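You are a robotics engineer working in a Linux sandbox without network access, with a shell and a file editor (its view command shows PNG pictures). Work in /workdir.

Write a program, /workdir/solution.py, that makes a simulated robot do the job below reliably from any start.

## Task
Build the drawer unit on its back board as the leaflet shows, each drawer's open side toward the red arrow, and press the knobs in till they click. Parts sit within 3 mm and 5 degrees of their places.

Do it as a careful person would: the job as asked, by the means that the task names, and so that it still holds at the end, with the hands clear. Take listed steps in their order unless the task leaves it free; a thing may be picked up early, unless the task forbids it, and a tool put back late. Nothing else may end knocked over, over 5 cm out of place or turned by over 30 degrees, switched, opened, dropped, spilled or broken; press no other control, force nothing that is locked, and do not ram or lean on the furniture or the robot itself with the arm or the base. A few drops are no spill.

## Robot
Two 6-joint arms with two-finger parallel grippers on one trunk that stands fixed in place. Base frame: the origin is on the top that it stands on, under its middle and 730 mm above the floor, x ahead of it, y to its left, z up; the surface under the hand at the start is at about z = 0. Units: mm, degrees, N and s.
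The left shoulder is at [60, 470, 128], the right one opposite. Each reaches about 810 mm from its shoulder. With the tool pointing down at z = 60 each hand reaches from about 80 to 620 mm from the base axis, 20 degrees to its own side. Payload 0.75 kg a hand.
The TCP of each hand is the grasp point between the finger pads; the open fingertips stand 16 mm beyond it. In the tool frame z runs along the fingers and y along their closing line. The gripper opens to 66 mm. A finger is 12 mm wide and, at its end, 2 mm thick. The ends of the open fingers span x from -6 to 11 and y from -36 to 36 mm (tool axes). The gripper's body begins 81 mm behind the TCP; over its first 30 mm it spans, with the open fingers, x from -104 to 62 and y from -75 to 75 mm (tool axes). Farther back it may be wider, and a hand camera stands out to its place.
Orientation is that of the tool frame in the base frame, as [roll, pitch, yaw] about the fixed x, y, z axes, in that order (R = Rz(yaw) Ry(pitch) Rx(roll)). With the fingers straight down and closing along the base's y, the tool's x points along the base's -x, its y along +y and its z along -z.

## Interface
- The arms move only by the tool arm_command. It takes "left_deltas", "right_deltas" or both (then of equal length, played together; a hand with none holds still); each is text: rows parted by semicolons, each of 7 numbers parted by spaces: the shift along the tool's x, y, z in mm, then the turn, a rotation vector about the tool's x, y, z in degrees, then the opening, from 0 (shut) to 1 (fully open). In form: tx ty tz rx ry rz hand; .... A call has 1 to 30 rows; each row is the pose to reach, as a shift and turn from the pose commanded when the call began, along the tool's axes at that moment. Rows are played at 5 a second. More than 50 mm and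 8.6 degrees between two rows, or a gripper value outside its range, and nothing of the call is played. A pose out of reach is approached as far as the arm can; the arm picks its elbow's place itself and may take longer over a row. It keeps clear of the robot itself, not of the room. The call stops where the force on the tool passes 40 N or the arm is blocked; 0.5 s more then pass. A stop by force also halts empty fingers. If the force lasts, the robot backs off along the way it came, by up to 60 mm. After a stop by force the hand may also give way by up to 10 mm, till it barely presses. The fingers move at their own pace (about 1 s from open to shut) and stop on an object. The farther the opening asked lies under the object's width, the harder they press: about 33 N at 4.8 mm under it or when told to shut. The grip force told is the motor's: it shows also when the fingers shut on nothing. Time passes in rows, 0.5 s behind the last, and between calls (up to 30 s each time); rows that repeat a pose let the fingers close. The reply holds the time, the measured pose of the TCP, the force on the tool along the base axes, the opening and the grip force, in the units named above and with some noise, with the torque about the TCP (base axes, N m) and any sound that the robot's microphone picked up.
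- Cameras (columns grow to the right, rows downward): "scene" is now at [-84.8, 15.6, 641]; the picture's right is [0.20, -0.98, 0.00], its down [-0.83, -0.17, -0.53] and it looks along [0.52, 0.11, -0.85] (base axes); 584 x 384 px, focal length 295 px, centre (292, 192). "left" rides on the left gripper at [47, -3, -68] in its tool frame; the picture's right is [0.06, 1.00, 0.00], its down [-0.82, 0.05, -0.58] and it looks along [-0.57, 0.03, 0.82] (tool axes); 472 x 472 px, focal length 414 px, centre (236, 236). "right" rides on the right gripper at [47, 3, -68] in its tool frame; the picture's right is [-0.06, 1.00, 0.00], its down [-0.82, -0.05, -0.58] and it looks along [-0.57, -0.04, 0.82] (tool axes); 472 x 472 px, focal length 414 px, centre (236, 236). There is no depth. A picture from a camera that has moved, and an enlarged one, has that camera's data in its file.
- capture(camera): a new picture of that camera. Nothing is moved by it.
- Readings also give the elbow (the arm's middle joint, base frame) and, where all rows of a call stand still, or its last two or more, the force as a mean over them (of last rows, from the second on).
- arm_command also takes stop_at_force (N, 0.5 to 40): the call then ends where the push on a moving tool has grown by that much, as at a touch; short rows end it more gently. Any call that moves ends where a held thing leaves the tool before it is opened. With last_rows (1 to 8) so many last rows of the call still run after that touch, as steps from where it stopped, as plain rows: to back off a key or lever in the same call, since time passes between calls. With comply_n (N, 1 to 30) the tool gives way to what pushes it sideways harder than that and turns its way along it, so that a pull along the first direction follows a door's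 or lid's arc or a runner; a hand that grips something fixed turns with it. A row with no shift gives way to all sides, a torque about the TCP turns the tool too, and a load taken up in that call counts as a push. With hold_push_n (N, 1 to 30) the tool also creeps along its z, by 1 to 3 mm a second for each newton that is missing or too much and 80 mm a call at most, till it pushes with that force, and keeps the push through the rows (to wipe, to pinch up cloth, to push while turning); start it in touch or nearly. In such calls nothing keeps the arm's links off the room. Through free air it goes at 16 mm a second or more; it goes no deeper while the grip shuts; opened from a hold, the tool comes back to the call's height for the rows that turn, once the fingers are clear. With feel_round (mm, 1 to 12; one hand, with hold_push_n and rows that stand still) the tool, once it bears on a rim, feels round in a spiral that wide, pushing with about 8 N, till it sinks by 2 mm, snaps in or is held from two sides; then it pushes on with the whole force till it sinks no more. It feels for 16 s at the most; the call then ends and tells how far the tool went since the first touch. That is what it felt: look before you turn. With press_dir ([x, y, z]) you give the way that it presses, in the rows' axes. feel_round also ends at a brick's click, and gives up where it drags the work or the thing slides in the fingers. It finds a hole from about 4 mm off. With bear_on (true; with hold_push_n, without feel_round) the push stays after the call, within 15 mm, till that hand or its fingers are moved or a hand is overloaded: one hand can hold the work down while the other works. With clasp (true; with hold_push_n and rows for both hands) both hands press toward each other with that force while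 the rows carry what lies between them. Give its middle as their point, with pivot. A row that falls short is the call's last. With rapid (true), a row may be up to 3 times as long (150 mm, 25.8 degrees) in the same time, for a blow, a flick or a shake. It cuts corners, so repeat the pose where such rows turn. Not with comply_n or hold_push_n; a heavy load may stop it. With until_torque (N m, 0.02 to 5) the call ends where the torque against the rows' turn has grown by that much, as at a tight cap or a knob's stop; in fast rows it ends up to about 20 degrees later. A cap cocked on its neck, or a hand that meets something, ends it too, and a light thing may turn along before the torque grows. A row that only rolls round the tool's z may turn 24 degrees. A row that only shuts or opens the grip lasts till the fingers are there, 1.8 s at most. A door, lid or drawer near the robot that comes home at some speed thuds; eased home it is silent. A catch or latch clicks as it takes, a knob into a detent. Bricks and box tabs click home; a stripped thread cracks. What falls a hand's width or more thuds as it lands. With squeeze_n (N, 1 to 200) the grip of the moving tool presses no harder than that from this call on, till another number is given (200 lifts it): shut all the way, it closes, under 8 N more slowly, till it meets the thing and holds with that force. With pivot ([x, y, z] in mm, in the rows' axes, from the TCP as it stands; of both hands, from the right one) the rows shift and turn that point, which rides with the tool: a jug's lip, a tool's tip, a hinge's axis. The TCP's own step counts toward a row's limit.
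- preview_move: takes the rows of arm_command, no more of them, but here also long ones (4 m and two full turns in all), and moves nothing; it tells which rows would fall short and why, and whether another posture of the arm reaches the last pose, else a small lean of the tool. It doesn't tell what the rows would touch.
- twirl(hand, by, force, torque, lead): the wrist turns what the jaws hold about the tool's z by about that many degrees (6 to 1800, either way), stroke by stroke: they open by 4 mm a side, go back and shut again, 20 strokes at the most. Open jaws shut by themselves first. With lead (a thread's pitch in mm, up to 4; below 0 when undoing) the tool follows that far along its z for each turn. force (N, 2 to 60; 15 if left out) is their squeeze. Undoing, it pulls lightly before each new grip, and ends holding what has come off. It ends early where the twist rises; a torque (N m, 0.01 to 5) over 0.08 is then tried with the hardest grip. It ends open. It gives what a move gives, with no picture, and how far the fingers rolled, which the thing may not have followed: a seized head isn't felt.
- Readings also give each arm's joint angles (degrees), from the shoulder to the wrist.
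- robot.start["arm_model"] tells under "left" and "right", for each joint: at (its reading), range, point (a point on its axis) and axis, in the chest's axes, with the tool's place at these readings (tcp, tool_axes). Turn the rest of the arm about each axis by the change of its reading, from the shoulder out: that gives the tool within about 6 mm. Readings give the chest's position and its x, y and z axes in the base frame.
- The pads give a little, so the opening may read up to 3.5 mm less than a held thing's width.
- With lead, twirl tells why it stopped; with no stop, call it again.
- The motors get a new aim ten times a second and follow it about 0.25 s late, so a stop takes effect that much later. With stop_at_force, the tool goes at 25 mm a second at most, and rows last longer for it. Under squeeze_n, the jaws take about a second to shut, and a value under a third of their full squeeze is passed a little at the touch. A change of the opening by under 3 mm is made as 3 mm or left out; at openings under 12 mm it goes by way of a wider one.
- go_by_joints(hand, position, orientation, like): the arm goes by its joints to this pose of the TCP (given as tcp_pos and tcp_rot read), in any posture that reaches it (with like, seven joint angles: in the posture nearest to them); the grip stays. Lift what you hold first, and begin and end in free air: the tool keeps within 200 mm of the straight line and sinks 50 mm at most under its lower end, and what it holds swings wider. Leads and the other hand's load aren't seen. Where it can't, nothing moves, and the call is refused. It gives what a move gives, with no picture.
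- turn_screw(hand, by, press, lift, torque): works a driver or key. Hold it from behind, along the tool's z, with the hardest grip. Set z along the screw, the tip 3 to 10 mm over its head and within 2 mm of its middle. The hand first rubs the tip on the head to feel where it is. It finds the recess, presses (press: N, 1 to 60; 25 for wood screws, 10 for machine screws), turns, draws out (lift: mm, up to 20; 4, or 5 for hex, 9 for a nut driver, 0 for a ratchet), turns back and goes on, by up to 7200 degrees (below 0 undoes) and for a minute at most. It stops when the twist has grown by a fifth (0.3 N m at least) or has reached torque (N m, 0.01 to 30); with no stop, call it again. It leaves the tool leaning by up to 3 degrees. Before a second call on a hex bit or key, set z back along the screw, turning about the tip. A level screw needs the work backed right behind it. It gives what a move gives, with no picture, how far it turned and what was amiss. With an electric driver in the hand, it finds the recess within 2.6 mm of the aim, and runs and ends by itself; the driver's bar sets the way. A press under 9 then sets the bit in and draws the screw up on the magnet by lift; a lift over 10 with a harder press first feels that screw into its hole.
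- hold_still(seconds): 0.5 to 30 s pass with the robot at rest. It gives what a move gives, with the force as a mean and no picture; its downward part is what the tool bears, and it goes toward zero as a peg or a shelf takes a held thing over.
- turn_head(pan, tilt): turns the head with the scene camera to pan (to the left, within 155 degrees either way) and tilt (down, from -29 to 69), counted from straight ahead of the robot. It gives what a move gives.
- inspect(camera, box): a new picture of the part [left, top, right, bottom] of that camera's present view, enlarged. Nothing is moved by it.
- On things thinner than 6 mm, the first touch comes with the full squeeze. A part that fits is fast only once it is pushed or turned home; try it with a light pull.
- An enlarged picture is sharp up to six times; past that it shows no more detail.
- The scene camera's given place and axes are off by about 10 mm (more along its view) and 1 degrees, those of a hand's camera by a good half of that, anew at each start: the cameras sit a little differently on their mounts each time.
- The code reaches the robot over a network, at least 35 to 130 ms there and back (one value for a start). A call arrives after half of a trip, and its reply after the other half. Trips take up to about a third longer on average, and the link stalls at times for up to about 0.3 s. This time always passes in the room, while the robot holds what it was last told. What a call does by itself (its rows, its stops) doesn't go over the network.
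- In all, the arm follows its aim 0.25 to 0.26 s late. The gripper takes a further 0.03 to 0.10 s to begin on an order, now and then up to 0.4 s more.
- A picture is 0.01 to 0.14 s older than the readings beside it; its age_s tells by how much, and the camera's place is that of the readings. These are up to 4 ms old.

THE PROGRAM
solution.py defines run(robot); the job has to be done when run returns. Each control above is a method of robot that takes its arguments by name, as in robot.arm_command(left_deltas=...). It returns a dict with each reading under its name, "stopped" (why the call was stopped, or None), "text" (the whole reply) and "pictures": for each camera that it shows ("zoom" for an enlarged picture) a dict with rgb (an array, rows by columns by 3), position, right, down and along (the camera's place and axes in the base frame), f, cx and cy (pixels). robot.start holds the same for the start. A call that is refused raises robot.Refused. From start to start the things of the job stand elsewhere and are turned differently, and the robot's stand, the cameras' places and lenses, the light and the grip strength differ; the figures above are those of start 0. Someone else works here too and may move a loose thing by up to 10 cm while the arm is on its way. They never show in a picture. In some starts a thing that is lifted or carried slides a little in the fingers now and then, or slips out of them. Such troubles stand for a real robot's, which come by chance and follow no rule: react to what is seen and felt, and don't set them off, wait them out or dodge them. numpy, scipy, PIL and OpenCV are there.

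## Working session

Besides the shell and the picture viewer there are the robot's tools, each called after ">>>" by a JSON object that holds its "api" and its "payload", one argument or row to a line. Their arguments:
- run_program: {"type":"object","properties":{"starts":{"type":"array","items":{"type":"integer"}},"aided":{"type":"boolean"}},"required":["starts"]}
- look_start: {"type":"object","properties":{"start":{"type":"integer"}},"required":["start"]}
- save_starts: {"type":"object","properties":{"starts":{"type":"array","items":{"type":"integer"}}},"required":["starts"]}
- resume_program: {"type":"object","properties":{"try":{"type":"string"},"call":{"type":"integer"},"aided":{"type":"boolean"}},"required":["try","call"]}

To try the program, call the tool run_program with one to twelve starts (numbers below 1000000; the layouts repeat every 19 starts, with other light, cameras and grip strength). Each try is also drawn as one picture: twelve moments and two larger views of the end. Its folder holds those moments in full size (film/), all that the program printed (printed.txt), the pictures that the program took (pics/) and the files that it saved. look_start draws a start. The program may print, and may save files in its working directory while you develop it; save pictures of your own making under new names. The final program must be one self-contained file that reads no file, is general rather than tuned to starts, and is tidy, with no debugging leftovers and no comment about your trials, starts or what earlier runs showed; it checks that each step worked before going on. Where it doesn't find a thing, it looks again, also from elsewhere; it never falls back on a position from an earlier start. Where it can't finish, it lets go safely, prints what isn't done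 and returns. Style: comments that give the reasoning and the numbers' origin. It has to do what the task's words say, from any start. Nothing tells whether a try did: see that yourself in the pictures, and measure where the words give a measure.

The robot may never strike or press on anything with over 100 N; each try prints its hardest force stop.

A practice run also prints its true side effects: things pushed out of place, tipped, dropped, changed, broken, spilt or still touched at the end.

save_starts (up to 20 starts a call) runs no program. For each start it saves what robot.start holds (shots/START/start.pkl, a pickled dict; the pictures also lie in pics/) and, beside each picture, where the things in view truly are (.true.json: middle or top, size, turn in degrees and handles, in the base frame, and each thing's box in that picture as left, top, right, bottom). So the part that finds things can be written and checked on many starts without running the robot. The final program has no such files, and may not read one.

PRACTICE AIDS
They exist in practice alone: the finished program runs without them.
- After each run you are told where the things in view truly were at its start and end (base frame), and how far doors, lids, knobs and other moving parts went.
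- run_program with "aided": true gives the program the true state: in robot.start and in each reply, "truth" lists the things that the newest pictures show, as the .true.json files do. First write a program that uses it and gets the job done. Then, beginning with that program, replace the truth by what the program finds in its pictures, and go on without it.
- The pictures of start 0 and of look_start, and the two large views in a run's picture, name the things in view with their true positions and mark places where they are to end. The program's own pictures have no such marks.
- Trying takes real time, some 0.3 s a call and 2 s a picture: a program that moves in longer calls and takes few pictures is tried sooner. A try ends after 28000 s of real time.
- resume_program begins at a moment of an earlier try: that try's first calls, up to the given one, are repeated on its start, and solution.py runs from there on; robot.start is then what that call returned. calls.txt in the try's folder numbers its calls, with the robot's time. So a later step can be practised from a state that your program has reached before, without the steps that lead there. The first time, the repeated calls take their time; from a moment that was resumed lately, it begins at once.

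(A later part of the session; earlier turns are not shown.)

```bash
cd /workdir && cat src/c_vision.py src/d_arm.py
```

```text
# ---------------------------------------------------------------- fitting shapes to pictures
class View:
    """A picture and the pose of its camera (x to the right, y down, z along the view)."""

    def __init__(self, picture, T=None):
        self.rgb = np.ascontiguousarray(picture["rgb"][..., :3]).astype(np.float32)
        self.size = np.array(self.rgb.shape[1::-1])
        self.f, self.centre = picture["f"], np.array([picture["cx"], picture["cy"]])
        u, _, vt = np.linalg.svd(np.c_[picture["right"], picture["down"], picture["along"]])
        self.given = pose(picture["position"], u @ vt)
        self.T = self.given if T is None else T
        self.maps, self.heed = {}, 1.0      # heed: the pixels in which a search may use edges

    def pixels(self, local):
        return local[..., :2] / np.maximum(local[..., 2:], 1.0) * self.f + self.centre

    def project(self, points):
        return self.pixels(apply(inv(self.T), points))

    def on_level(self, pixel, z):
        """The point at height z that a pixel shows."""
        ray = self.T[:3, :3] @ np.r_[(np.asarray(pixel) - self.centre) / self.f, 1]
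        return self.T[:3, 3] + ray * (z - self.T[2, 3]) / ray[2]

    def shows(self, pixels, margin=0.0):
        return ((pixels > margin) & (pixels < self.size - margin)).all(-1)

    def colours(self, pixels):
        at = (np.atleast_2d(pixels).reshape(-1, np.shape(pixels)[-2] if np.ndim(pixels) > 1 else 1, 2) - 0.5)
        at = at.astype(np.float32)
        found = cv2.remap(self.rgb, at[..., 0], at[..., 1], cv2.INTER_CUBIC, borderMode=cv2.BORDER_REPLICATE)
        return found.reshape(np.shape(pixels)[:-1] + (3,))

    def edge_maps(self, blur):
        """For 12 directions: near 1 on an edge across that direction, falling off within `blur` pixels."""
        if blur not in self.maps:
            smooth = cv2.GaussianBlur(self.rgb, (0, 0), 0.8)
            gx, gy = (cv2.Sobel(smooth, cv2.CV_32F, i, 1 - i) / 8 for i in (1, 0))
            xx, xy, yy = (gx * gx).sum(2), (gx * gy).sum(2), (gy * gy).sum(2)
            strength, angle = np.sqrt(xx + yy), 0.5 * np.arctan2(2 * xy, xx - yy)
            strength = np.clip((strength - 3) / 12, 0, 1) * self.heed       # grain stays under 3 levels a pixel
            maps = [strength * np.cos(angle - k * np.pi / 12) ** 16 for k in range(12)]
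            self.maps[blur] = np.array([cv2.GaussianBlur(m.astype(np.float32), (0, 0), blur) for m in maps])
        return self.maps[blur]


def shrunk(picture, f):
    """The picture, scaled down if its focal length is over f."""
    scale = min(1.0, f / picture["f"])
    rgb = cv2.resize(np.ascontiguousarray(picture["rgb"]), None, fx=scale, fy=scale, interpolation=cv2.INTER_AREA)
    return dict(picture, rgb=rgb, **{key: picture[key] * scale for key in ("f", "cx", "cy")})


def hidden(points, eye, things):
    """Which of the points lie behind a box of the things, as seen from the eye."""
    behind = np.zeros(len(points), bool)
    for thing in things:
        local = inv(thing.T)
        start = apply(local, points)
        step = apply(local, eye) - start
        step[abs(step) < 1e-9] = 1e-9
        boxes = np.reshape(thing.shape.boxes, (-1, 2, 1, 3))
        a, b = (boxes[:, 0] - start) / step, (boxes[:, 1] - start) / step
        behind |= (np.maximum(np.minimum(a, b).max(2), 0) < np.minimum(np.maximum(a, b).min(2), 1)).any(0)
    return behind


def visible_edges(view, camera, shape, T, others=(), spacing=3.0):
    """Points and directions (in the shape's frame) of the edges that the camera sees of a shape at T."""
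    relative = inv(camera) @ T
    eye = inv(relative)[:3, 3]
    point, along, first, second, rounding = np.split(shape.samples, [3, 6, 9, 12], axis=1)
    sight = unit(eye - point)
    facing = np.c_[(first * sight).sum(1), (second * sight).sum(1)]
    # A rounded edge shows where the line of sight grazes it, or, between two faces in view, at its middle.
    between = unit(first + second)
    grazing = unit(np.cross(along, sight))
    grazing *= np.sign((grazing * between).sum(1, keepdims=True))
    outline = facing.min(1, keepdims=True) < 0
    seen = point + np.maximum(rounding, 0) * (np.where(outline, grazing, between) - first - second)
    local = apply(relative, seen)
    keep = np.where(rounding < 0, outline & (facing.max(1, keepdims=True) > 0), facing.max(1, keepdims=True) > 0.04)[:, 0]
    keep &= (local[:, 2] > 15) & view.shows(view.pixels(local), 4)
    keep &= np.linalg.norm(np.cross(along, sight), axis=1) > 0.15
    index = np.flatnonzero(keep)
    cells = np.floor(view.pixels(local[index]) / spacing).astype(int)
    index = index[np.unique(cells[:, 0] * 4096 + cells[:, 1], return_index=True)[1]]
    clear = apply(T, point[index] + 0.15 * between[index] + 0.3 * sight[index])
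    index = index[~hidden(clear, camera[:3, 3], [Thing("", shape, T), *others])]
    return seen[index], along[index]


def image_normals(view, relative, points, along):
    pixels = view.pixels(apply(relative, points))
    tangent = unit(view.pixels(apply(relative, points + 0.1 * along)) - pixels)
    return pixels, np.c_[-tangent[:, 1], tangent[:, 0]]


def find_edges(view, pixels, normals, reach):
    """How far along each normal the nearest good edge lies, and its contrast (0 where there is none)."""
    if not len(pixels):
        return np.zeros((2, 0))
    steps, reach = np.arange(-np.ceil(reach.max()) - 2.5, np.ceil(reach.max()) + 2.6, 0.5), reach[:, None]
    line = pixels[:, None] + steps[:, None] * normals[:, None]
    sideways = np.c_[normals[:, 1], -normals[:, 0]][:, None]
    profile = sum(view.colours(line + k * sideways) for k in (-1.2, 0, 1.2)) / 3
    slope = np.linalg.norm(gaussian_filter1d(profile, 1.4, axis=1, order=1), axis=2) * 2
    peak = np.zeros(slope.shape, bool)
    peak[:, 1:-1] = (slope[:, 1:-1] >= slope[:, :-2]) & (slope[:, 1:-1] > slope[:, 2:])
    merit = np.sqrt(slope) * peak * (abs(steps) <= reach) * np.exp(-0.5 * (steps / reach) ** 2)
    rows, best = np.arange(len(pixels)), np.clip(merit.argmax(1), 1, len(steps) - 2)
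    before, top, after = (slope[rows, best + k] for k in (-1, 0, 1))
    offset = steps[best] + 0.25 * (before - after) / np.minimum(before - 2 * top + after, -1e-6)
    return offset, np.where((merit[rows, best] > 0) & (top > 6), top, 0.0)


class Fit:
    """Finds the numbers x that lay shapes on the edges in pictures.

    links: (view, shape, place, others), where place(x) gives the camera's and the shape's pose.
    spread: how far each number is expected to lie from 0.
    """

    def __init__(self, links, spread, reaches=(6, 4, 2.5, 1.5), start=None):
        self.links, self.spread = links, np.array(spread, float)
        self.x = np.zeros(len(spread)) if start is None else np.array(start, float)
        for reach in reaches:
            self.match(reach)
            for _ in range(3):
                self.improve(max(0.35, reach / 4))
        self.match(reaches[-1])
        on_edge = [abs(miss) < 0.8 for miss in np.split(self.misses(self.x), np.cumsum([len(m[0]) for m in self.matches])[:-1])]
        self.hits = np.array([each.sum() for each in on_edge])
        self.share = self.hits.sum() / max(1, self.expected.sum())
        # To choose between fits: edges found count for a fit, and edges missed against it.
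        self.merit = np.concatenate([m[4][each] for m, each in zip(self.matches, on_edge)]).sum() - 0.6 * self.votes

    def match(self, reach):
        self.matches, self.expected, self.votes = [], np.zeros(len(self.links), int), 0.0
        for k, (view, shape, place, others) in enumerate(self.links):
            camera, T = place(self.x)
            points, along = visible_edges(view, camera, shape, T, others)
            pixels, normals = image_normals(view, inv(camera) @ T, points, along)
            # The shapes are true to about a third of a millimetre, which is more than a pixel close to a camera.
            coarse = np.maximum(0.35 * view.f / apply(inv(camera) @ T, points)[:, 2], 1.0)
            offset, contrast = find_edges(view, pixels, normals, np.maximum(reach, 1.5 * coarse))
            # The points of one straight edge share their error, so together they count as 12 at the most.
            lines = np.round(np.c_[9 * along, np.cross(points, along) / 3]) @ 101.0 ** np.arange(6)
            _, line, counts = np.unique(lines, return_inverse=True, return_counts=True)
            votes, good = 1 / (1 + counts[line] / 12), contrast > 0
            self.expected[k], self.votes = len(points), self.votes + votes.sum()
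            self.matches.append((points[good], (pixels + offset[:, None] * normals)[good],
                                 (normals / coarse[:, None])[good], np.minimum(contrast[good] / 25, 1.0), votes[good]))

    def misses(self, x):
        result = []
        for (view, _, place, _), (points, pixels, normals, *_) in zip(self.links, self.matches):
            camera, T = place(x)
            result.append(((view.pixels(apply(inv(camera) @ T, points)) - pixels) * normals).sum(1))
        return np.concatenate(result)

    def improve(self, tolerance):
        miss = self.misses(self.x)
        slopes = np.stack([(self.misses(self.x + 1e-3 * e) - miss) / 1e-3 for e in np.eye(len(self.x))], 1)
        # An edge of good contrast is found to about 0.8 pixels.
        weight = np.concatenate([m[3] * m[4] for m in self.matches]) / (1 + (miss / tolerance) ** 2) / 0.8 ** 2
        self.covariance = np.linalg.inv((slopes.T * weight) @ slopes + np.diag(self.spread ** -2))
        self.x = self.x - self.covariance @ ((slopes.T * weight) @ miss + self.x / self.spread ** 2)


def edge_scores(view, relatives, points, along, blur):
    """The mean edge strength under a shape's points, for each of many poses in the camera's frame."""
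    maps, relatives, scores = view.edge_maps(blur), np.asarray(relatives, np.float32), []
    ends = np.r_[np.c_[points, np.ones(len(points))], np.c_[along, np.zeros(len(points))]].T.astype(np.float32)
    for part in np.array_split(relatives, 1 + len(relatives) // 400):
        (x, dx), (y, dy), (z, dz) = (np.hsplit(part[:, k] @ ends, 2) for k in range(3))
        x, y = x / np.maximum(z, 1), y / np.maximum(z, 1)
        direction = (np.arctan2(dx - x * dz, y * dz - dy) * np.float32(12 / np.pi) + 24.5).astype(np.int32) % 12
        column, row = ((v * np.float32(view.f) + np.float32(c)).astype(np.int32) for v, c in zip((x, y), view.centre))
        inside = (column > 0) & (column < view.size[0]) & (row > 0) & (row < view.size[1])
        scores.append((maps.take((direction * view.size[1] + row) * view.size[0] + column, mode="clip") * inside).mean(1))
    return np.concatenate(scores)


def scan(view, shape, poses, offsets, step, in_all=False):
    """How well a shape falls on edges, for each of some poses with each of many offsets that lie `step` apart.

    in_all: not the mean over its edges but the sum, so that a pose that shows few of them has no advantage.
    """
    pixel = np.linalg.norm(poses[0][:3, 3] - view.T[:3, 3]) / view.f
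    blur = float(np.clip(round(0.6 * step / pixel), 1, 6))
    scores = np.zeros((len(poses), len(offsets)))
    for k, each in enumerate(poses):
        points, along = visible_edges(view, view.T, shape, each, (), 2 * blur)
        relatives = np.tile(inv(view.T) @ each, (len(offsets), 1, 1))
        relatives[:, :3, 3] += offsets @ view.T[:3, :3]
        if len(points) and len(offsets):
            scores[k] = edge_scores(view, relatives, points[::1 + len(points) // 90], along[::1 + len(points) // 90], blur)
            scores[k] *= len(points) * (blur * pixel) ** 2 if in_all else 1
    return scores


def search(view, shape, T, reach, yaws, step, count=1, apart=40.0):
    """The poses, shifted from T by up to reach along x and y and turned by the yaws, that best fall on edges."""
    offsets = np.mgrid[-reach[0]:reach[0] + 1:step, -reach[1]:reach[1] + 1:step, :1].reshape(3, -1).T
    offsets = offsets[view.shows(view.project(T[:3, 3] + offsets))]
    turned, found = [slid(T, 0, 0, yaw) for yaw in yaws], []
    scores = scan(view, shape, turned, offsets, step)
    while len(found) < count and scores.size and scores.max() > 0:
        k, best = np.unravel_index(scores.argmax(), scores.shape)
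        found.append(shift(*offsets[best]) @ turned[k])
        scores[:, np.linalg.norm(offsets - offsets[best], axis=1) < apart] = 0
    return found


def likeliest(views, thing, poses, others, count=4):
    """Those of many poses near a thing's own that best fall on edges in the views, and that differ by 5 mm or more."""
    poses, scores, found = np.asarray(poses), np.zeros(len(poses)), []
    for view in views:
        points, along = visible_edges(view, view.T, thing.shape, thing.T, others, 6)
        if len(points) > 10:
            sparse = slice(None, None, 1 + len(points) // 150)
            score = edge_scores(view, inv(view.T) @ poses, points[sparse], along[sparse], 4.0)
            scores += (score - score.mean()) / (score.std() + 1e-9)
    corners = poses[:, :3] @ np.insert(thing.shape.corners(), 3, 1, axis=1).T
    while len(found) < count and scores.max() > -np.inf:
        found.append(poses[scores.argmax()])
        scores[abs(corners - corners[scores.argmax()]).max((1, 2)) < 5] = -np.inf
    return found


def slid(T, x, y, yaw):
    """A pose moved over the table, and turned about the vertical through its own origin."""
    return pose(T[:3, 3] + [x, y, 0], (turn(z=yaw) @ T)[:3, :3])


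def settle(view, shape, T, others=(), reaches=(5, 3, 2, 1.5)):
    """Slides a shape over the table onto the edges near it; gives the share of its edges found, and its pose."""
    fit = Fit([(view, shape, lambda x: (view.T, slid(T, *x)), others)], [8, 8, 10], reaches)
    return fit.share * (fit.hits[0] >= 12), slid(T, *fit.x)


def aim_view(view, things, others, reach):
    """The camera poses, up to `reach` pixels off the view's own, from which the things' edges best fall on edges."""
    edges = [visible_edges(view, view.T, t.shape, t.T, [o for o in things + others if o is not t], 8) for t in things]
    points = np.concatenate([apply(t.T, e[0]) for t, e in zip(things, edges)])
    along = np.concatenate([e[1] @ t.T[:3, :3].T for t, e in zip(things, edges)])
    if len(points) < 20:
        return []
    step, sparse = reach / 22, slice(None, None, 1 + len(points) // 200)
    # Turning the camera stands in for shifting it sideways, too; the roll and the distance are off in proportion.
    trials = np.mgrid[-22:23, -22:23, -3:4, -1:2].reshape(4, -1).T
    relatives = np.tile(np.eye(4), (len(trials), 1, 1))
    relatives[:, :3, :3] = Rotation.from_rotvec(trials[:, :3] * [1, 1, 3.5] * step / view.f).as_matrix()
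    relatives[:, 2, 3] = trials[:, 3] * 3 * step
    relatives = relatives @ inv(view.T)
    scores, found = edge_scores(view, relatives, points[sparse], along[sparse], max(2.0, round(0.7 * step))), []
    for _ in range(3):
        found.append(inv(relatives[scores.argmax()]))
        scores[abs(trials - trials[scores.argmax()])[:, :2].max(1) < 3] = 0
    return found


def blobs(mask, least):
    """Middle, area and mask of each patch of a mask."""
    count, labels, stats, middles = cv2.connectedComponentsWithStats(mask.astype(np.uint8))
    return [(middles[i] + 0.5, stats[i, 4], labels == i) for i in range(1, count) if stats[i, 4] >= least]


# ---------------------------------------------------------------- one arm
JOINTS = [0, 1, 3, 4, 5, 6]         # of the seven readings, the third never moves
# The joints' servo, measured by comparing commands with readings: degrees of give for each N m, degrees of sag for
# each N m of the arm's own weight, and the degrees by which friction holds a joint back. The shoulder's friction
# grows with its load, and is greater on the way up.
GIVE = np.array([0.3, 0.46, 0.28, 1.1, 0.7, 4.0])
SAG = np.array([0.0, -0.175, -0.105, -0.7, -0.3, 0.0])
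FRICTION = np.array([0.16, 0.51, 0.44, 0.15, 0.23, 0.22])
LOADED_FRICTION = np.array([0.0, 0.08, 0.0, 0.0, 0.0, 0.0])
SKEW = np.array([0.0, -0.2, 0.0, 0.0, 0.0, 0.0])
FULL_OPENING = 66.0
TIP = 16.0                          # the fingertips beyond the TCP
PAD = np.array([4.5, 0.0, TIP])     # the middle of their ends
FRONT_TIP = np.array([9.0, 0.0, TIP])     # their corner on the camera's side
WRIST = (0.0, 0.0, -199.7)          # where the wrist's axes meet, by the arm's model
WAIST_LIMIT = 77.0                  # turned farther inward, preview_move says that an arm would meet the robot's body
FULL_STRETCH = 597.0                # shoulder to wrist: the links' 306 and 300 mm with the elbow still bent by 20 degrees


def finger_shape(opening):
    """The fingers' outlines as the hand's camera sees them, in the tool's frame (triangulated in its pictures)."""
    shape, to_camera = Shape(), unit([1, 0, -1])
    for s in (1, -1):
        def at(x, y, z):
            return [x, s * (y + opening / 2), z]
        shape.edge(at(10, 0, TIP), at(-1.1, -0.1, 15.8), to_camera, to_camera, spacing=0.5)
        shape.edge(at(-1.1, -0.1, 15.8), at(-17.45, 4.5, -30), to_camera, to_camera, spacing=1)
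        shape.edge(at(8.9, 1.44, TIP), at(15.76, 18.03, -20), to_camera, to_camera, spacing=0.6)
    return shape


@lru_cache(maxsize=None)
def hand_shape(opening, camera=False):
    """Boxes round the fingers, which widen toward their roots, and round the gripper's body."""
    shape = Shape()
    for s in (1, -1):
        for z in np.arange(TIP, -60, -6.0):
            back = TIP - z + 6
            shape.box([-1.5 - 0.36 * back, s * (opening / 2 + 0.09 * (back - 6)), z],
                      [10 + 0.2 * back, s * (opening / 2 + min(2 + 0.46 * back, 23)), z - 6])
    if camera:
        shape.box([25, -26, -56], [68, 26, -115])
    return shape.box([-25, -78, -62], [25, 78, -112]).box([-104, -35, -81], [25, 35, -190])


LINK = Shape().box([-34, -34, 0], [34, 34, 300])        # the upper arm and the forearm, with their motors


class Arm:
    """Knows where a hand truly is, and what to command to bring it somewhere."""

    def __init__(self, side, start):
        model, chest = start["arm_model"][side], np.array(start["chest position"])
        self.side = side
        self.zero, self.limits = np.array(model["at"])[JOINTS], np.array(model["range"])[JOINTS]
        self.limits = self.limits + [4.0, -4.0]
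        self.limits[0, 1] = WAIST_LIMIT - 0.8       # commands run ahead of the joint by up to that much
        self.points, self.axes = np.array(model["point"])[JOINTS] + chest, unit(np.array(model["axis"])[JOINTS])
        self.home = pose(model["tcp"] + chest, Rotation.from_matrix(np.array(model["tool_axes"]).T).as_matrix())
        self.offsets = np.zeros(6)          # true joint angles less their readings
        self.base = np.eye(4)               # the robot in the frame of the things, which is the scene camera's reckoning
        self.trim = np.eye(4)               # the same, as the last picture showed it for the place where it was taken
        self.aim, self.command = None, None     # the last command, as joint angles and as the pose that the robot keeps
        self.aim_opening, self.held = FULL_OPENING, None
        self.sightings, self.finger_fits, self.looked = [], [], False
        self.read(start, lost=True)
        self.given_mount = inv(self.reading) @ View(start["pictures"][side]).given
        self.mount = self.given_mount       # the camera in the tool's frame

    def chain(self, q):
        """The tool's pose, and a point and the axis of each joint."""
        R, p, points, axes = np.eye(3), np.zeros(3), [], []
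        turns = Rotation.from_rotvec(self.axes * np.radians(q - self.zero)[:, None]).as_matrix()
        for point, axis, turned in zip(self.points, self.axes, turns):
            points.append(R @ point + p)
            axes.append(R @ axis)
            R = R @ turned
            p = points[-1] - R @ point
        return pose(p, R) @ self.home, np.array(points), np.array(axes)

    def toward(self, q, goal):
        """How the tool moves with the joints (base axes), and how far it is from a goal."""
        T, points, axes = self.chain(q)
        twist = np.degrees(cv2.Rodrigues(goal[:3, :3] @ T[:3, :3].T)[0].ravel())
        return np.r_[np.radians(np.cross(axes, T[:3, 3] - points)).T, axes.T], np.r_[goal[:3, 3] - T[:3, 3], twist]

    def solve(self, goal, q, margin=0.0):
        """The joint readings near q at which the tool is truly at the goal, or None."""
        q, goal = q + self.offsets, inv(self.trim) @ goal
        for _ in range(25):
            slopes, miss = self.toward(q, goal)
            if abs(miss).max() < 0.003:
                q = q - self.offsets
                inside = (q > self.limits[:, 0] + margin).all() and (q < self.limits[:, 1] - margin).all()
                return q if inside else None
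            step = np.linalg.solve(slopes.T @ slopes + 1e-5 * np.eye(6), slopes.T @ miss)
            q = q + step * min(1.0, 25 / abs(step).max())
        return None

    def stretch(self, goal):
        return np.linalg.norm(apply(goal, WRIST) - self.shoulder)

    def waist(self, goal):
        x, y, _ = apply(inv(self.base) @ goal, WRIST) - self.points[1]
        return self.axes[0, 2] * np.degrees(np.arctan2(y, x)) - self.offsets[0]

    def in_range(self, goal):
        """Whether the wrist can be where a tool pose needs it, with a little to spare for corrections."""
        return self.stretch(goal) < FULL_STRETCH - 4 and self.waist(goal) < WAIST_LIMIT - 1.8

    def awkwardness(self, q, goal):
        """0 for an easy posture; it rises toward each limit, so that a hold that is a little off still leaves a way."""
        # The waist turned in, the wrist's roll and bend at their ends, its axes in line, the hand folded onto the shoulder.
        spare = min((WAIST_LIMIT - 1.8 - q[0]) / 4, (168 - abs(q[5])) / 24, (self.limits[4, 1] - 2 - q[4]) / 8,
                    (abs(q[4]) - 12) / 14, (150 - q[2]) / 12)
        return np.inf if spare < 0 else 14 * max(0, 1 - spare) + 0.4 * max(0, self.stretch(goal) - 540)

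    def reach(self, goal):
        """Joint readings for a tool pose, with the elbow up and the wrist bent down; None if out of reach."""
        if self.stretch(goal) > FULL_STRETCH:
            return None
        q = np.array([self.waist(goal), 10, 80, 0, 90, 0])
        q[5] = np.sign(self.axes[5] @ self.home[:3, 2]) * heading(inv(self.chain(q)[0]) @ goal)
        q = self.solve(goal, q, margin=-180)
        return None if q is None else self.solve(goal, np.r_[q[:5], wrap(q[5])])

    def moments(self, q):
        """The N m on each joint from the arm's own weight, and from a newton that hangs in the fingers."""
        T, p, axes = self.chain(q)
        middles = [p[1] + 0.7 * (p[2] - p[1]), (p[2] + p[3]) / 2, (p[3] + p[4]) / 2, p[4], apply(T, [-10, 0, -115]), apply(T, [0, 0, 30])]
        levers = np.triu((np.cross(UP, np.array(middles) - p[:, None]) * axes[:, None]).sum(2), -1) / 1000
        return levers[:, :5] @ [7.7, 3.1, 4.0, 1.1, 5.9], levers[:, 5]      # N, as usual for an arm of this size

    def aim_for(self, q, lead=0.0):
        """The command that brings the joints to q. lead: 1 or -1 for a joint on its way up or down, 0 for one at rest."""
        own, hanging = self.moments(q)
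        weight = WEIGHTS[self.held.name] if self.held else 0.0
        return q + SAG * own - GIVE * hanging * weight + SKEW + (FRICTION + LOADED_FRICTION * abs(own)) * lead

    def read(self, reply, lost=False):
        """Takes in a reply. After a stop the robot's own commanded pose is lost and has to be reckoned anew."""
        key = self.side + "_"
        self.reading = pose(reply[key + "tcp_pos"], Rotation.from_euler("xyz", reply[key + "tcp_rot"], True).as_matrix())
        self.force, self.opening = np.array(reply[key + "contact_force"]), reply[key + "grip_width"]
        # The joints are told to 0.1 degrees only; the tool's position, told to 0.1 mm, refines them.
        q = np.array(reply[key + "joint angles"])[JOINTS]
        slopes, miss = self.toward(q, self.reading)
        self.q = q + np.linalg.solve(slopes.T @ slopes + np.eye(6), slopes.T @ miss)
        # The force told is what the motors strain against, so it shows how far the command lies ahead.
        _, points, axes = self.chain(self.q)
        strain = (axes * (np.cross(points[4] - points, self.force) / 1000 + reply[key + "torque"])).sum(1)
        aim = self.q + SAG * self.moments(self.q)[0] - GIVE * strain
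        self.aim, guess = aim if lost else self.aim, self.chain(aim)[0]
        self.guesses = 1 if lost else min(self.guesses + 1, 25)         # a running mean evens out their noise
        self.command = guess if lost else self.command @ from_step(to_step(inv(self.command) @ guess) / self.guesses)

    def tool_at(self, q):
        return self.trim @ self.chain(q + self.offsets)[0]

    @property
    def tool(self):
        return self.tool_at(self.q)

    @property
    def shoulder(self):
        return apply(self.base, self.points[1])

    def body(self, q, opening, camera=True):
        """The hand, the forearm and the upper arm at some joint readings."""
        T, points, axes = self.chain(q + self.offsets)
        parts = [Thing("hand", hand_shape(round(opening), camera), self.trim @ T)]
        for start, end in ((points[4], points[2]), (points[2], points[1])):
            along = unit(end - start)
            parts.append(Thing("link", LINK, self.trim @ pose(start, np.c_[np.cross(axes[2], along), axes[2], along])))
        return parts

    @property
    def blinds(self):
        """What of the arm may be in a camera's way."""
        return self.body(self.q, self.opening, camera=False)

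    @property
    def load(self):
        """The held thing where it is now."""
        return Thing(self.held.name, self.held.shape, self.tool @ self.held.T, self.held.colour)

    def path(self, goals, q=None, pace=1.0, rows=1):
        """Joint readings, a row apart, along straight lines through the goals; None if out of reach."""
        q = self.q if q is None else q
        here, path = self.tool_at(q), []
        for goal in goals:
            shifting = goal[:3, 3] - here[:3, 3]
            turning = to_step(inv(here) @ goal)[3:]
            # Well inside the 50 mm and 8.6 degrees that a row may take, to leave room for easing in and out.
            count = max(rows, int(np.ceil(max(np.linalg.norm(shifting) / 36, np.linalg.norm(turning) / 6.2) / pace)))
            for k in range(1, count + 1):
                part = k / count - 0.2 * np.sin(2 * np.pi * k / count) / (2 * np.pi)
                last, q = q, self.solve(shift(*(part * shifting)) @ here @ turn(*(part * turning)), q)
                if q is None or abs(q - last).max() > 20:
                    return None
                path.append(q)
            here = goal
        return path

    def swing(self, goal, hump):
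        """A path by the joints to the readings `goal`; it begins and ends with the shoulder's lift by `hump` degrees."""
        def along(count):
            parts = np.arange(1, count + 1) / count
            ways, lifts = (parts - ease * np.sin(2 * np.pi * parts) / (2 * np.pi) for ease in (0.7 if hump else 0.3, 0.3))
            return [self.q + way * (goal - self.q) + hump * np.sin(np.pi * lift) * np.array([0, -1, 0, 0, 1, 0])
                    for way, lift in zip(ways, lifts)]
        trial = along(12)
        return along(max(2, int(np.ceil(13 * max(self.row_share(a, b) for a, b in zip([self.q] + trial, trial))))))

    def row_share(self, a, b):
        """The step between two joint readings, in rows of the largest size allowed."""
        step = to_step(inv(self.chain(a)[0]) @ self.chain(b)[0])
        return max(np.linalg.norm(step[:3]) / 47, np.linalg.norm(step[3:]) / 8.2)

    def pressing_path(self, steps):
        """A path through (tool pose, force, its point, rows): the soft joints are sent as far ahead as gives that force."""
        q, ahead, path = self.q, np.zeros(6), []
        for goal, force, point, rows in steps:
            part = self.path([goal], q, rows=rows)
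            if part is None:
                return None
            q = part[-1]
            _, points, axes = self.chain(q + self.offsets)
            before, ahead = ahead, GIVE * (axes * np.cross(apply(inv(self.base), point) - points, force)).sum(1) / 1000
            path += [each + before + (ahead - before) * (k + 1) / len(part) for k, each in enumerate(part)]
        return path

    def aims(self, path, settle=True):
        """Joint commands for a path: each joint is led by its friction, then left without strain so as not to creep."""
        aims, lead = [], np.zeros(6)
        for before, q in zip([self.q] + path, path):
            lead = np.clip(lead + (q - before) / 0.06, -1, 1)
            aims.append(self.aim_for(q, lead))
        return aims + [aims[-1]] * 3 + [self.aim_for(path[-1])] if settle else aims

    def spaced(self, aims):
        """The same commands, with more between those that lie too far apart for one row."""
        spaced = []
        for last, aim in zip([self.aim] + aims, aims):
            spaced += list(np.linspace(last, aim, 2 + int(self.row_share(last, aim) + (0 if spaced else 0.3)))[1:])
        return spaced

    def rows(self, aims):
        """The text of rows for joint commands; the last of them becomes the commanded pose."""
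        poses = [self.chain(aim)[0] for aim in aims]
        steps = [to_step(inv(self.command) @ T) for T in poses]
        self.aim, self.command = aims[-1], poses[-1]
        return ";".join(" ".join("%.3f" % v for v in [*step, self.aim_opening / FULL_OPENING]) for step in steps)
```

```bash
cd /workdir && cat src/e_rig.py src/f_find.py
```

```text
# ---------------------------------------------------------------- the robot as a whole
class Trouble(Exception):
    """A step did not work."""


def clearance(points, things, enough=30.0):
    """The least distance from the points to the things' boxes; below 0 where they are inside."""
    points = np.ascontiguousarray(points.T)
    for thing in things:
        middles, halves = thing.shape.extents()
        local = thing.T[:3, :3].T @ (points - thing.T[:3, 3:])
        local = local[:, (abs(local - middles[0]) < halves[0] + enough).all(0)]
        if local.size:
            outside = abs(local - middles[1:]) - halves[1:]
            enough = min(enough, (np.sqrt((np.maximum(outside, 0) ** 2).sum(1)) + np.minimum(outside.max(1), 0)).min())
    return enough


@lru_cache(maxsize=None)
def slides(step):
    """Ways in which a thing can move between the pads: along the tool's x and z, and round its y."""
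    return np.array([shift(x * step, 0, z * step) @ turn(y=angle)
                     for x in range(-8, 9) for z in range(-6, 13) for angle in range(-27, 28, 3)])


def squared(T, grip):
    """The pose of a thing in the tool's frame, once the pads have centred and squared it; its place along them stays."""
    return from_step(to_step(T @ grip.T) * [1, 0, 1, 0, 1, 0]) @ inv(grip.T)


class Rig:
    """Both arms and the cameras, and the things on the table that they have to keep clear of."""

    def __init__(self, robot):
        self.robot = robot
        self.left, self.right = self.arms = [Arm(side, robot.start) for side in ("left", "right")]
        self.scene = View(robot.start["pictures"]["scene"])
        self.things = [Thing("pole", POLE, np.eye(4))]
        self.calibration = np.zeros(27)
        self.clicked = False
        self.taken = None           # the way by which the thing in a hand was taken

    def other(self, arm):
        return self.right if arm is self.left else self.left

    def besides(self, *things):
        return [each for each in self.things if each not in things]

    # ---- moving
    def send(self, arm, aims, **options):
        """Plays joint commands, and listens for a knob's click meanwhile."""
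        aims = arm.spaced(aims)
        for part in np.array_split(aims, (len(aims) + 29) // 30):
            try:
                reply = self.robot.arm_command(**{arm.side + "_deltas": arm.rows(part)}, **options)
            except self.robot.Refused as refusal:
                reply = dict(self.robot.hold_still(seconds=0.5), stopped=str(refusal))
            cut = reply["stopped"] or ("out of reach" in reply["text"] and "a row was out of reach")
            for each in self.arms:
                each.read(reply, lost=each is arm and bool(cut))
            self.clicked |= any(word in str(reply.get("heard")) for word in ("click", "snap"))
            if cut:
                raise Trouble("the %s arm stopped: %s" % (arm.side, cut))

    def move(self, arm, *goals, pace=1.0, settle=True):
        """Moves the tool along straight lines."""
        path = arm.path(goals, pace=pace)
        if path is None:
            raise Trouble("the %s hand can't reach a pose" % arm.side)
        self.send(arm, arm.aims(path, settle))

    def press(self, arm, steps):
        path = arm.pressing_path(steps)
        if path is None:
            raise Trouble("the %s hand can't reach a pose" % arm.side)
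        self.send(arm, arm.aims(path, settle=False))

    def room(self, arm, q, opening, held=None, more=()):
        """How far the arm at some readings, with what it holds, stays from the table and the things."""
        hand, forearm, _ = arm.body(q, opening)
        points = [apply(hand.T, hand.shape.cloud()), apply(forearm.T, LINK.cloud(18))]
        if held:
            points.append(apply(hand.T @ held.T, held.shape.cloud()))
        points = np.concatenate(points)
        return min(clearance(points, [*self.things, *more]), points[:, 2].min() + 5)        # touching the mat does no harm

    def travel(self, arm, goal, settle=True):
        """Swings the arm to a pose in free air, as high over the things between as it has to."""
        def room(q):
            return self.room(arm, q, max(arm.opening, arm.aim_opening * (not arm.held)), arm.held, other_hand)

        arm.trim, other_hand = arm.base, self.other(arm).blinds[:1]
        q = arm.reach(goal)
        if q is not None:
            ends = room(arm.q) - 2, room(q) - 2
            for margin, hump in ((m, h) for m in (25, 10) for h in (0, 3, 6, 10, 15, 22, 30)):
                path = arm.swing(q, hump)
                path = [arm.q] + [each for a, b in zip([arm.q] + path, path) for each in ((a + b) / 2, b)]
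                # The margin asked for grows by 3 mm a half row from what there is at either end.
                if all(room(each) > min(margin, ends[0] + 3 * k - 6, ends[1] + 3 * (len(path) - k) - 9)
                       for k, each in enumerate(path)):
                    self.send(arm, arm.aims(path[2::2], settle))
                    return
        raise Trouble("the %s arm has no free way" % arm.side)

    def park(self, arm):
        """Takes the arm out of the other's way and out of the scene camera's sight of the work."""
        spot = shift(*arm.shoulder + [240, 0, 132])
        if np.linalg.norm(arm.tool[:3, 3] - spot[:3, 3]) > 50:
            self.travel(arm, spot @ DOWN)

    def grip(self, arm, opening, rows=6, **options):
        arm.aim_opening = opening
        self.send(arm, [arm.aim_for(arm.q)] * rows, **options)

    # ---- looking
    def hand_view(self, arm):
        view = View(self.robot.capture(camera=arm.side)["pictures"][arm.side])
        if not arm.looked:          # the pictures of the start were taken on the move
            arm.mount = arm.given_mount = inv(arm.reading) @ view.given
            arm.looked = True
        # The picture tells the camera's pose by the readings at that moment, more finely than a move's reply.
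        slopes, miss = arm.toward(arm.q, view.given @ inv(arm.given_mount))
        arm.q = arm.q + np.linalg.solve(slopes.T @ slopes + 1e-4 * np.eye(6), slopes.T @ miss)
        view.T = arm.tool @ arm.mount
        return view

    def scene_view(self, points, margin=3):
        """An enlarged scene picture that holds the points."""
        pixels = self.scene.project(points)
        low = np.clip(pixels.min(0) - margin, 0, self.scene.size - 20)
        high = np.clip(pixels.max(0) + margin, low + 20, self.scene.size)
        reply = self.robot.inspect(camera="scene", box=[int(v) for v in (*low, *high)])
        # Enlarged more than to about 0.6 mm a pixel, faint edges are too soft to be found.
        return View(shrunk(reply["pictures"]["zoom"], 1100), self.scene.T)

    def measure(self, arm, loose=(), scene=True, trials=(), pressed=False):
        """Fits things near the hand, the held thing and the hand's own error to fresh pictures; gives if all were found.

        loose: pairs of a thing and how far it may be off, as a step in its frame; the others stand on the first.
        trials: other poses to try for the last of them. A held thing is tried as if it had slid between the pads.
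        pressed: the held thing has just been pushed down, so it won't have sunk between them.
        """
        views = [self.hand_view(arm)]
        things, slacks = [thing for thing, _ in loose], [slack for _, slack in loose]
        pad = arm.tool @ shift(*PAD - [0, 0, 6])
        if arm.held:
            arm.held.T, size = squared(arm.held.T, self.taken.grip), np.ptp(arm.held.shape.corners(), axis=0).max()
            things.append(arm.load)
            slacks.append((2, 0.5, 2, 0.7, max(1.5, 130 / size), 0.7))      # between the pads a thing slides and swivels
            trials = pad @ slides(min(2.5, size / 26)) @ inv(pad) @ arm.load.T
        if scene:
            views.append(self.scene_view(np.concatenate([t.corners for t in things]), margin=8))
        blinds = [t for t in self.besides(*things) if t.name != "leaflet"
                  and np.linalg.norm(t.T[:2, 3] - things[0].T[:2, 3]) < 250] + arm.blinds
        for wall in (t for t in things if t.name == "wall" and pressed):
            wall.lean = find_lean(views[1], wall, blinds + [t for t in things if t is not wall])
        # The calibration leaves 1 to 2 mm and a quarter degree.
        spread = np.r_[1.2, 1.2, 1.5, 0.5, 0.5, 0.5, np.ravel(slacks)]

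        def attempt(last, reaches):
            starts = [Thing(t.name, t.shape, T) for t, T in zip(things, [t.T for t in things[:-1]] + [last])]

            @lru_cache(maxsize=1)
            def poses(*x):
                steps = np.zeros(len(spread))
                steps[spread > 0] = x
                error, *steps = [from_step(step) for step in steps.reshape(-1, 6)]
                found = [t.T @ step for t, step in zip(starts, steps)]
                found[1:len(loose)] = [found[0] @ inv(starts[0].T) @ T for T in found[1:len(loose)]]
                if arm.held:
                    found[-1] = pad @ error @ steps[-1] @ inv(pad) @ last
                return [pad @ error @ inv(pad) @ views[0].T, self.scene.T] + found

            fit = Fit([(view, t.shape, lambda x, i=i, k=k: (poses(*x)[i], poses(*x)[2 + k]),
                        blinds + [o for o in starts if o is not t])
                       for k, t in enumerate(starts) for i, view in enumerate(views)], spread[spread > 0], reaches)
            hits, expected = (counts.reshape(len(things), -1).sum(1) for counts in (fit.hits, fit.expected))
            # A fit that is far from what was expected has to be clearly better.
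            moved = np.linalg.norm(apply(last, things[-1].shape.corners()) - things[-1].corners, axis=1).mean()
            surprise = ((fit.x / fit.spread) ** 2).sum() + (moved / 1.5) ** 2
            sunk = things[-1].corners[:, 2].mean() - apply(poses(*fit.x)[-1], things[-1].shape.corners())[:, 2].mean()
            merit = fit.merit - 3 * np.log1p(surprise / 4) - 3 * pressed * max(0.0, sunk - 1.5)
            note('  measure', [t.name for t in things], fit.hits, fit.expected, fit.x, round(merit))
            return merit, hits / np.maximum(expected, 20), poses(*fit.x)

        results = [attempt(things[-1].T, reaches) for reaches in ((5, 4, 2.5, 1.5), (14, 11, 8, 6, 4, 2.5, 1.5))]
        if len(trials) and (not loose or max(shares[-1] for _, shares, _ in results) < 0.85):
            results += [attempt(T, (8, 6, 4, 2.5, 1.5)) for T in likeliest(views, things[-1], trials, blinds + things[:-1])]
        _, shares, (camera, _, *found) = max(results, key=lambda result: result[0])
        if any(share < 0.55 and thing.name != "wall" for thing, share in zip(things, shares)):
            return False
        if arm.held and arm.held.shape is KNOB:         # its spin about its own axis doesn't show
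            found[-1] = found[-1] @ turn(z=-heading(inv(arm.load.T) @ found[-1]))
        arm.trim = camera @ inv(views[0].T) @ arm.trim
        for thing, T in zip(things, found):
            thing.T = T
        if arm.held:
            arm.held.T = inv(arm.tool) @ found[-1]
            note('  held', to_step(arm.held.T @ self.taken.grip.T))
        return True

    # ---- calibrating
    def looking_at(self, arm, point, turned, height):
        """The upright tool pose at a height from which the hand's camera sees a point just above the fingers."""
        x, y, _ = point - arm.shoulder
        tool = turn(z=np.degrees(np.arctan2(y, x)) + turned) @ DOWN
        camera = tool @ arm.given_mount
        sight = camera[:3, :3] @ unit([0, -0.12, 1])
        return shift(*(point + sight * (height + camera[2, 3] - point[2]) / sight[2] - camera[:3, 3])) @ tool

    def fit_fingers(self, arm, view):
        """Where the camera sits on the hand, from the fingers in its picture."""
        fingers = finger_shape(arm.opening)
        points, along = visible_edges(view, arm.given_mount, fingers, np.eye(4))
        trials = np.array([shift(x, y) for x in range(-18, 19) for y in range(-18, 19)])
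        found = []
        for ahead in range(-30, 31, 2):
            relatives = shift(z=ahead) @ trials @ inv(arm.given_mount)
            scores = edge_scores(view, relatives, points[::3], along[::3], 2.0)
            found.append((scores.max(), inv(relatives[scores.argmax()])))
        fits = [(Fit([(view, fingers, lambda x: (mount @ from_step(x), np.eye(4)), ())], [5, 5, 5, 0.8, 0.8, 0.8]), mount)
                for _, mount in sorted(found, key=lambda f: -f[0])[:5]]
        fit, mount = max(fits, key=lambda f: f[0].share)
        note('  fingers', fit.share, to_step(inv(arm.given_mount) @ mount @ from_step(fit.x)))
        if fit.share > 0.8:
            arm.finger_fits.append((mount @ from_step(fit.x), fit.covariance))

    def sight(self, arm):
        """Takes a hand picture of the things and calibrates with it; gives whether they were found."""
        view = self.hand_view(arm)
        if len(arm.finger_fits) < 2:
            self.fit_fingers(arm, view)
            self.calibrate()
            view.T = arm.tool @ arm.mount
        things = [t for t in self.things if t.name not in ("pole", "leaflet", "rack")
                  and view.shows(view.project(apply(t.T, t.shape.samples[::9, :3]))).mean() > 0.1]
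        # Uncalibrated, the camera may point 6 degrees off and stand 30 mm off, which makes 130 pixels.
        for start in aim_view(view, things, arm.blinds, 130 if len(arm.sightings) < 2 else 60) if things else ():
            camera = lru_cache(maxsize=1)(lambda *x: start @ from_step(x))
            links = [(view, t.shape, lambda x, t=t: (camera(*x), t.T), [o for o in things if o is not t] + arm.blinds)
                     for t in things]
            fit = Fit(links, [15, 15, 15, 4, 4, 4], (20, 16, 13, 10, 7, 4, 2.5, 1.5))
            note('  sight', arm.side, fit.share, fit.hits.sum(), to_step(inv(camera(*fit.x)) @ view.T))
            if fit.share > 0.65 and fit.hits.sum() > 200:
                arm.sightings.append((arm.q, camera(*fit.x), fit.covariance))
                self.calibrate()
                return True
        return False

    def calibrate(self):
        """The robot's place, the joints' offsets and the cameras' mounts that explain all sightings best."""
        slack = np.diag([0.5, 0.5, 0.5, 0.1, 0.1, 0.1]) ** 2        # what play in the joints leaves unexplained
        # By the interface: 10 mm and a degree for the scene camera, 2 to 6 degrees at a hand, half the first for a mount.
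        spread = np.r_[12, 12, 1, [2, 0.8, 1, 2, 1.5, 3, 6, 6, 10, 0.6, 0.6, 0.6] * 2]

        def whitened(seen, reckoned, covariance):
            return np.linalg.solve(np.linalg.cholesky(covariance), to_step(inv(seen) @ reckoned))

        def misses(x):
            self.calibration, parts = x, [x / spread]
            for arm, own in zip(self.arms, x[3:].reshape(2, 12)):
                arm.base = arm.trim = flat(*x[:3])
                arm.offsets, arm.mount = own[:6], arm.given_mount @ from_step(own[6:])
                parts += [whitened(mount, arm.mount, covariance + slack / 9) for mount, covariance in arm.finger_fits]
                parts += [whitened(camera, arm.tool_at(q) @ arm.mount, covariance + slack) for q, camera, covariance in arm.sightings]
            return np.concatenate(parts)

        x = least_squares(misses, self.calibration, max_nfev=6).x
        r = misses(least_squares(misses, x, loss="cauchy", f_scale=3, max_nfev=8).x)
        note('  calibration', self.calibration[:3], self.left.offsets, self.right.offsets, abs(r[27:]).max(initial=0))
        self.things[0].T = self.left.base


# ---------------------------------------------------------------- finding things in a picture
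def best_of(view, shape, poses, others=()):
    """The share and pose of the best fit among some poses."""
    return max([settle(view, shape, T, others) for T in poses], key=lambda fit: fit[0], default=(0.0, None))


def inside(point, thing, margin=0.0):
    """Whether a point lies over a thing's footprint."""
    corners, local = thing.shape.corners(), apply(inv(thing.T), point)
    return ((local > corners.min(0) - margin) & (local < corners.max(0) + margin))[:2].all()


def find_drawers(view, others, wanted, closer):
    """Drawers that stand on their backs; closer(points) gives a better view. The hole tells a front's way round."""
    def free(T):
        return not any(inside(T[:3, 3], thing, 20 * (thing.name != "drawer")) for thing in others + drawers) \
            and not hidden(apply(T, [[0, 0, FRONT_TOP]]), view.T[:3, 3], others)[0]

    def either_way(view, poses):
        return best_of(view, DRAWER_FRONT, [T @ turn(z=yaw) for T in poses for yaw in (0, 180)])

    drawers = []
    poses = search(view, DRAWER_FRONT, shift(280, -20), (320, 380), np.arange(0, 360, 12), 4, count=60, apart=30)
    for share, T in sorted((either_way(view, [T]) for T in list(filter(free, poses))[:20]), key=lambda fit: -fit[0])[:wanted + 4]:
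        if len(drawers) < wanted and share > 0.5 and free(T):
            near = closer(apply(T, DRAWER.corners()))
            share, T = either_way(near, [T] + search(near, DRAWER_FRONT, T, (16, 16), np.arange(0, 360, 5), 2, count=2, apart=5))
            note('  front', share, T[:2, 3])
            if share > 0.72 and free(T) and settle(near, DRAWER, T, others + drawers, (2, 1.5))[0] > 0.65:
                drawers.append(Thing("drawer", DRAWER, T))
                drawers[-1].view = near
    for drawer in drawers:
        drawer.colour = shade(drawer.view, drawer, others + [each for each in drawers if each is not drawer])
        del drawer.view
    return drawers


def shade(view, drawer, others):
    """A front's colour, if clear, by its rim beside the pale wall under it. Glare can whiten the face, but not the rim."""
    ratios, eye = [], view.T[:3, 3]
    # Of the open side only the walls' edges show, so it serves only where no other side does.
    for yaw, depth, along in ((90, 28.5, 19), (-90, 28.5, 19), (180, 23.5, 23), (0, 23.5, 26)):
        side = drawer.T @ turn(z=yaw)
        if unit(eye - apply(side, [0, 0, 82])) @ side[:3, 1] > 0.12 and (yaw or not ratios):
            rim, wall = (apply(side, [[x, y, z] for x in np.linspace(-along, along, 7 if yaw else 2)])
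                         for y, z in ((depth + 2.1, 81), (depth + 0.1, 45)))
            free = ~hidden(wall, eye, others)
            ratios += list((view.colours(view.project(rim)).sum(1) / view.colours(view.project(wall)).sum(1))[free])
    ratio = np.median(ratios) if ratios else np.nan
    note('  shade', float(ratio))
    return "dark" if ratio < 0.62 else "pale" if ratio > 0.74 else None


def not_mat(view):
    red, green, blue = np.moveaxis(cv2.GaussianBlur(view.rgb, (0, 0), 1.5), -1, 0)
    return ((red > green - 3) & (red > blue - 3) & (red > 40)).astype(np.uint8)


def unexplained(view, things, blinds):
    """The pixels near wood that don't lie on the edge of a known thing; the leaflet's drawings count for little."""
    heed = cv2.dilate(not_mat(view), np.ones((9, 9))).astype(np.float32)
    for thing in things:
        if thing.name == "leaflet":
            pixels = view.project([point for point in apply(thing.T, LEAFLET.cloud(30)) if apply(inv(view.T), point)[2] > 20])
            heed *= 1 - 0.7 * cv2.fillConvexPoly(np.zeros_like(heed), cv2.convexHull(pixels.astype(np.int32)), 1)
        points, _ = visible_edges(view, view.T, thing.shape, thing.T, [each for each in things + blinds if each is not thing], 1)
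        for point in apply(thing.T, points):
            radius = 1.5 + 0.8 * view.f / np.linalg.norm(point - view.T[:3, 3])
            cv2.circle(heed, view.project(point).astype(int), round(radius), 0, -1)
    return heed


# A board comes to rest on the table, in the rack's slots, on its rails or on the unit.
UNIT_TOP = BACK_THICK + WALL_TOP
BOARD_FALLS = [(turn(x=angle), level) for level, angles in ((0, (-75, -60, -45, -30, 30, 45, 60, 75, 90)), (8, [0]),
                                                           (RAIL_TOP, range(-75, 91, 15)), (UNIT_TOP, [90])) for angle in angles]
DRAWER_FALLS = [(turn(*axis * angle), level) for level, angles in ((0, range(-75, 91, 15)), (UNIT_TOP, [90]))
                for angle in angles for axis in np.eye(3)[:2]]


def leaning(shape, neighbour, side, angle, foot, along, give):
    """The pose of a board that leans on one in the rack, which gives way by some mm; foot: the height that it stands at."""
    (_, half, top), (_, thick, height), cos = shape.corners().max(0), neighbour.shape.corners().max(0), np.cos(np.radians(angle))
    foot -= neighbour.T[2, 3]
    below = min(top, (height - foot) / cos)
    return neighbour.T @ shift(along, side * (thick - give), foot + below * cos) @ turn(x=side * angle) @ shift(0, side * half, -below)


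def find_fallen(views, shape, rests, point, others):
    """The merit and the pose of the best fit for a thing that has come to rest within 17 cm of a point.

    views: pairs of a view and what of the arms is in it. rests: pairs of a tilt and the height of what it rests on.
    A plain block of the thing's size is tried with these, all over the table; then the thing is fitted freely.
    """
    middle, half = (each[0, :, 0] for each in shape.extents())
    block = Shape().block(*half[:2], -half[2], half[2])

    def fitted(T):
        @lru_cache(maxsize=1)
        def poses(*x):      # a hand's camera may be off by a millimetre or two
            cameras = [shift(*error) @ view.T for (view, _), error in zip(views, np.reshape((0, 0, 0) + x[6:], (-1, 3)))]
            return cameras, T @ from_step(x[:6]) @ shift(*-middle)
        fit = Fit([(view, shape, lambda x, k=k: (poses(*x)[0][k], poses(*x)[1]), others + blinds)
                   for k, (view, blinds) in enumerate(views)], [10] * 6 + [1] * 3 * (len(views) - 1), (10, 7, 4, 2.5, 1.5))
        found = poses(*fit.x)[1]
        free = room(found, shape) > -4 and clearance(apply(found, [middle]), others) > 0
        return fit.merit * (free and fit.hits.sum() > 0.65 * max(100, fit.expected.sum())), found

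    def room(T, shape):
        points = apply(T, shape.cloud())
        return min(clearance(points, others), points[:, 2].min())

    spots = point * [1, 1, 0] + np.mgrid[-170:171:5, -170:171:5, :1].reshape(3, -1).T
    for view, blinds in views:
        view.heed = unexplained(view, others, blinds)
    poses = [flat(*point[:2], yaw, level - apply(tilt, block.corners())[:, 2].min()) @ tilt
             for tilt, level in rests for yaw in np.arange(0, 180, 7.5)]
    scores, starts = sum(scan(view, block, poses, spots - point * [1, 1, 0], 5, True) for view, _ in views), []
    for k, spot in zip(*np.unravel_index(np.argsort(-scores, axis=None)[:3000], scores.shape)):
        T = slid(poses[k], *(spots[spot] - point)[:2], 0)
        if len(starts) < 10 and room(T, block) > -7 and all(abs(apply(T, block.corners()) - apply(each, block.corners())).max() > 14 for each in starts):
            starts.append(T)
    # A board that leans on its neighbour shows too little for that.
    for board in (each for each in others if (each.name, each.shape) in RACK_ORDER and shape is not DRAWER):
        across = apply(inv(board.T), point)[1]
        if abs(across) < 60:
            poses = [leaning(shape, board, np.sign(across), *each) for each in
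                     product((23, 8, 11, 14, 17, 20, 26, 29, 32, 35), (20, RAIL_TOP), sorted(range(-32, 33, 4), key=abs), (0, 3))]
            starts += [T @ shift(*middle) for T in likeliest([view for view, _ in views], Thing("", shape, poses[0]), poses, others, 3)]
    fits = [fitted(T @ flip) for T in starts for flip in (np.eye(4), turn(x=180), turn(y=180), turn(z=180))]
    note('  fallen', [round(fit[0]) for fit in sorted(fits, key=lambda fit: -fit[0]) if fit[0]][:12])
    return max(fits, key=lambda fit: fit[0], default=(0, None))


def find_lean(view, wall, others):
    """By how much a side board leans outward; 0 if it is hidden."""
    fit = max((Fit([(view, SIDE_BOARD, lambda x: (view.T, wall.seat @ turn(x=x[0])), others)], [5], (4, 2.5, 1.5), [start])
               for start in (0, 3, 6, 9, -4)), key=lambda fit: fit.merit)
    note('  lean', fit.x, fit.hits, fit.expected)
    return fit.x[0] * (fit.share > 0.7 and fit.hits[0] > 30)


def brass(rgb):
    """Brass is a far deeper yellow than any of the woods."""
    red, green, blue = np.moveaxis(rgb + 1.0, -1, 0)
    return (blue < 0.42 * red) & (green > 0.55 * red) & (green < 1.05 * red) & (red > 35)


def level_under(spot, things):
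    """The height of the highest top over a spot of the table."""
    tops = [0.0]
    for thing in things:
        x, y, _ = apply(inv(thing.T), spot)
        tops += [thing.T[2, 3] + high[2] for low, high in thing.shape.boxes if low[0] < x < high[0] and low[1] < y < high[1]]
    return max(tops)


# How a knob may rest: the turn of its axis from upright, the height of its neck, and the share of its edges to be found.
# It lies on its head's side or tipped onto its peg; a fallen one may have its peg up, on something or in the air.
KNOB_RESTS = [(90, 9, 0.5), (70, 8.5, 0.65), (115, 12, 0.7), (140, 13, 0.7), (180, 11, 0.7)]


def find_knobs(view, others, blinds):
    """Knobs that stand in their strip's holes, or rest on the table, the strip or the unit."""
    found, pixel = [], np.linalg.norm(view.on_level(view.size / 2, 0) - view.T[:3, 3]) / view.f
    mask = brass(cv2.GaussianBlur(view.rgb, (0, 0), 1.0))
    for (middle, area, _), level in product(blobs(mask, 50 / pixel ** 2), (0, 17, BACK_THICK + FRONT_TOP)):
        reach = [np.sqrt(area) * pixel * 0.6 + 4] * 2
        for tilt, height, least in KNOB_RESTS + [(0, 8, 0.5)] * (level == 17):
            spot = view.on_level(middle, level + height + 5 * (tilt == 0)) * [1, 1, 0]
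            if abs(level_under(spot, others) - level) < 2:
                T, yaws = shift(*spot + [0, 0, level + height]) @ turn(y=-tilt), np.arange(0, 360, 15) if tilt % 180 else [0]
                for T in search(view, KNOB_ABOUT_NECK, T, reach, yaws, 1.5, count=4 if least == 0.5 else 2, apart=4):
                    share, T = settle(view, KNOB_ABOUT_NECK, T, others + blinds, (4, 2.5, 1.5))
                    if share > max(least, 0.7 * (level > 0 and tilt > 0)):
                        found.append((share - 0.3 * least, T @ shift(z=-15)))
    knobs = []
    for share, T in sorted(found, key=lambda f: -f[0]):
        if not any(same_knob(knob.T, T) for knob in knobs):
            knobs.append(Thing("knob", KNOB, T))
            knobs[-1].share = share
    return knobs


def same_knob(first, second):
    """Whether two poses have their heads, which are 18 mm thick, in one place."""
    return np.linalg.norm(apply(first, [0, 0, 20]) - apply(second, [0, 0, 20])) < 16
```

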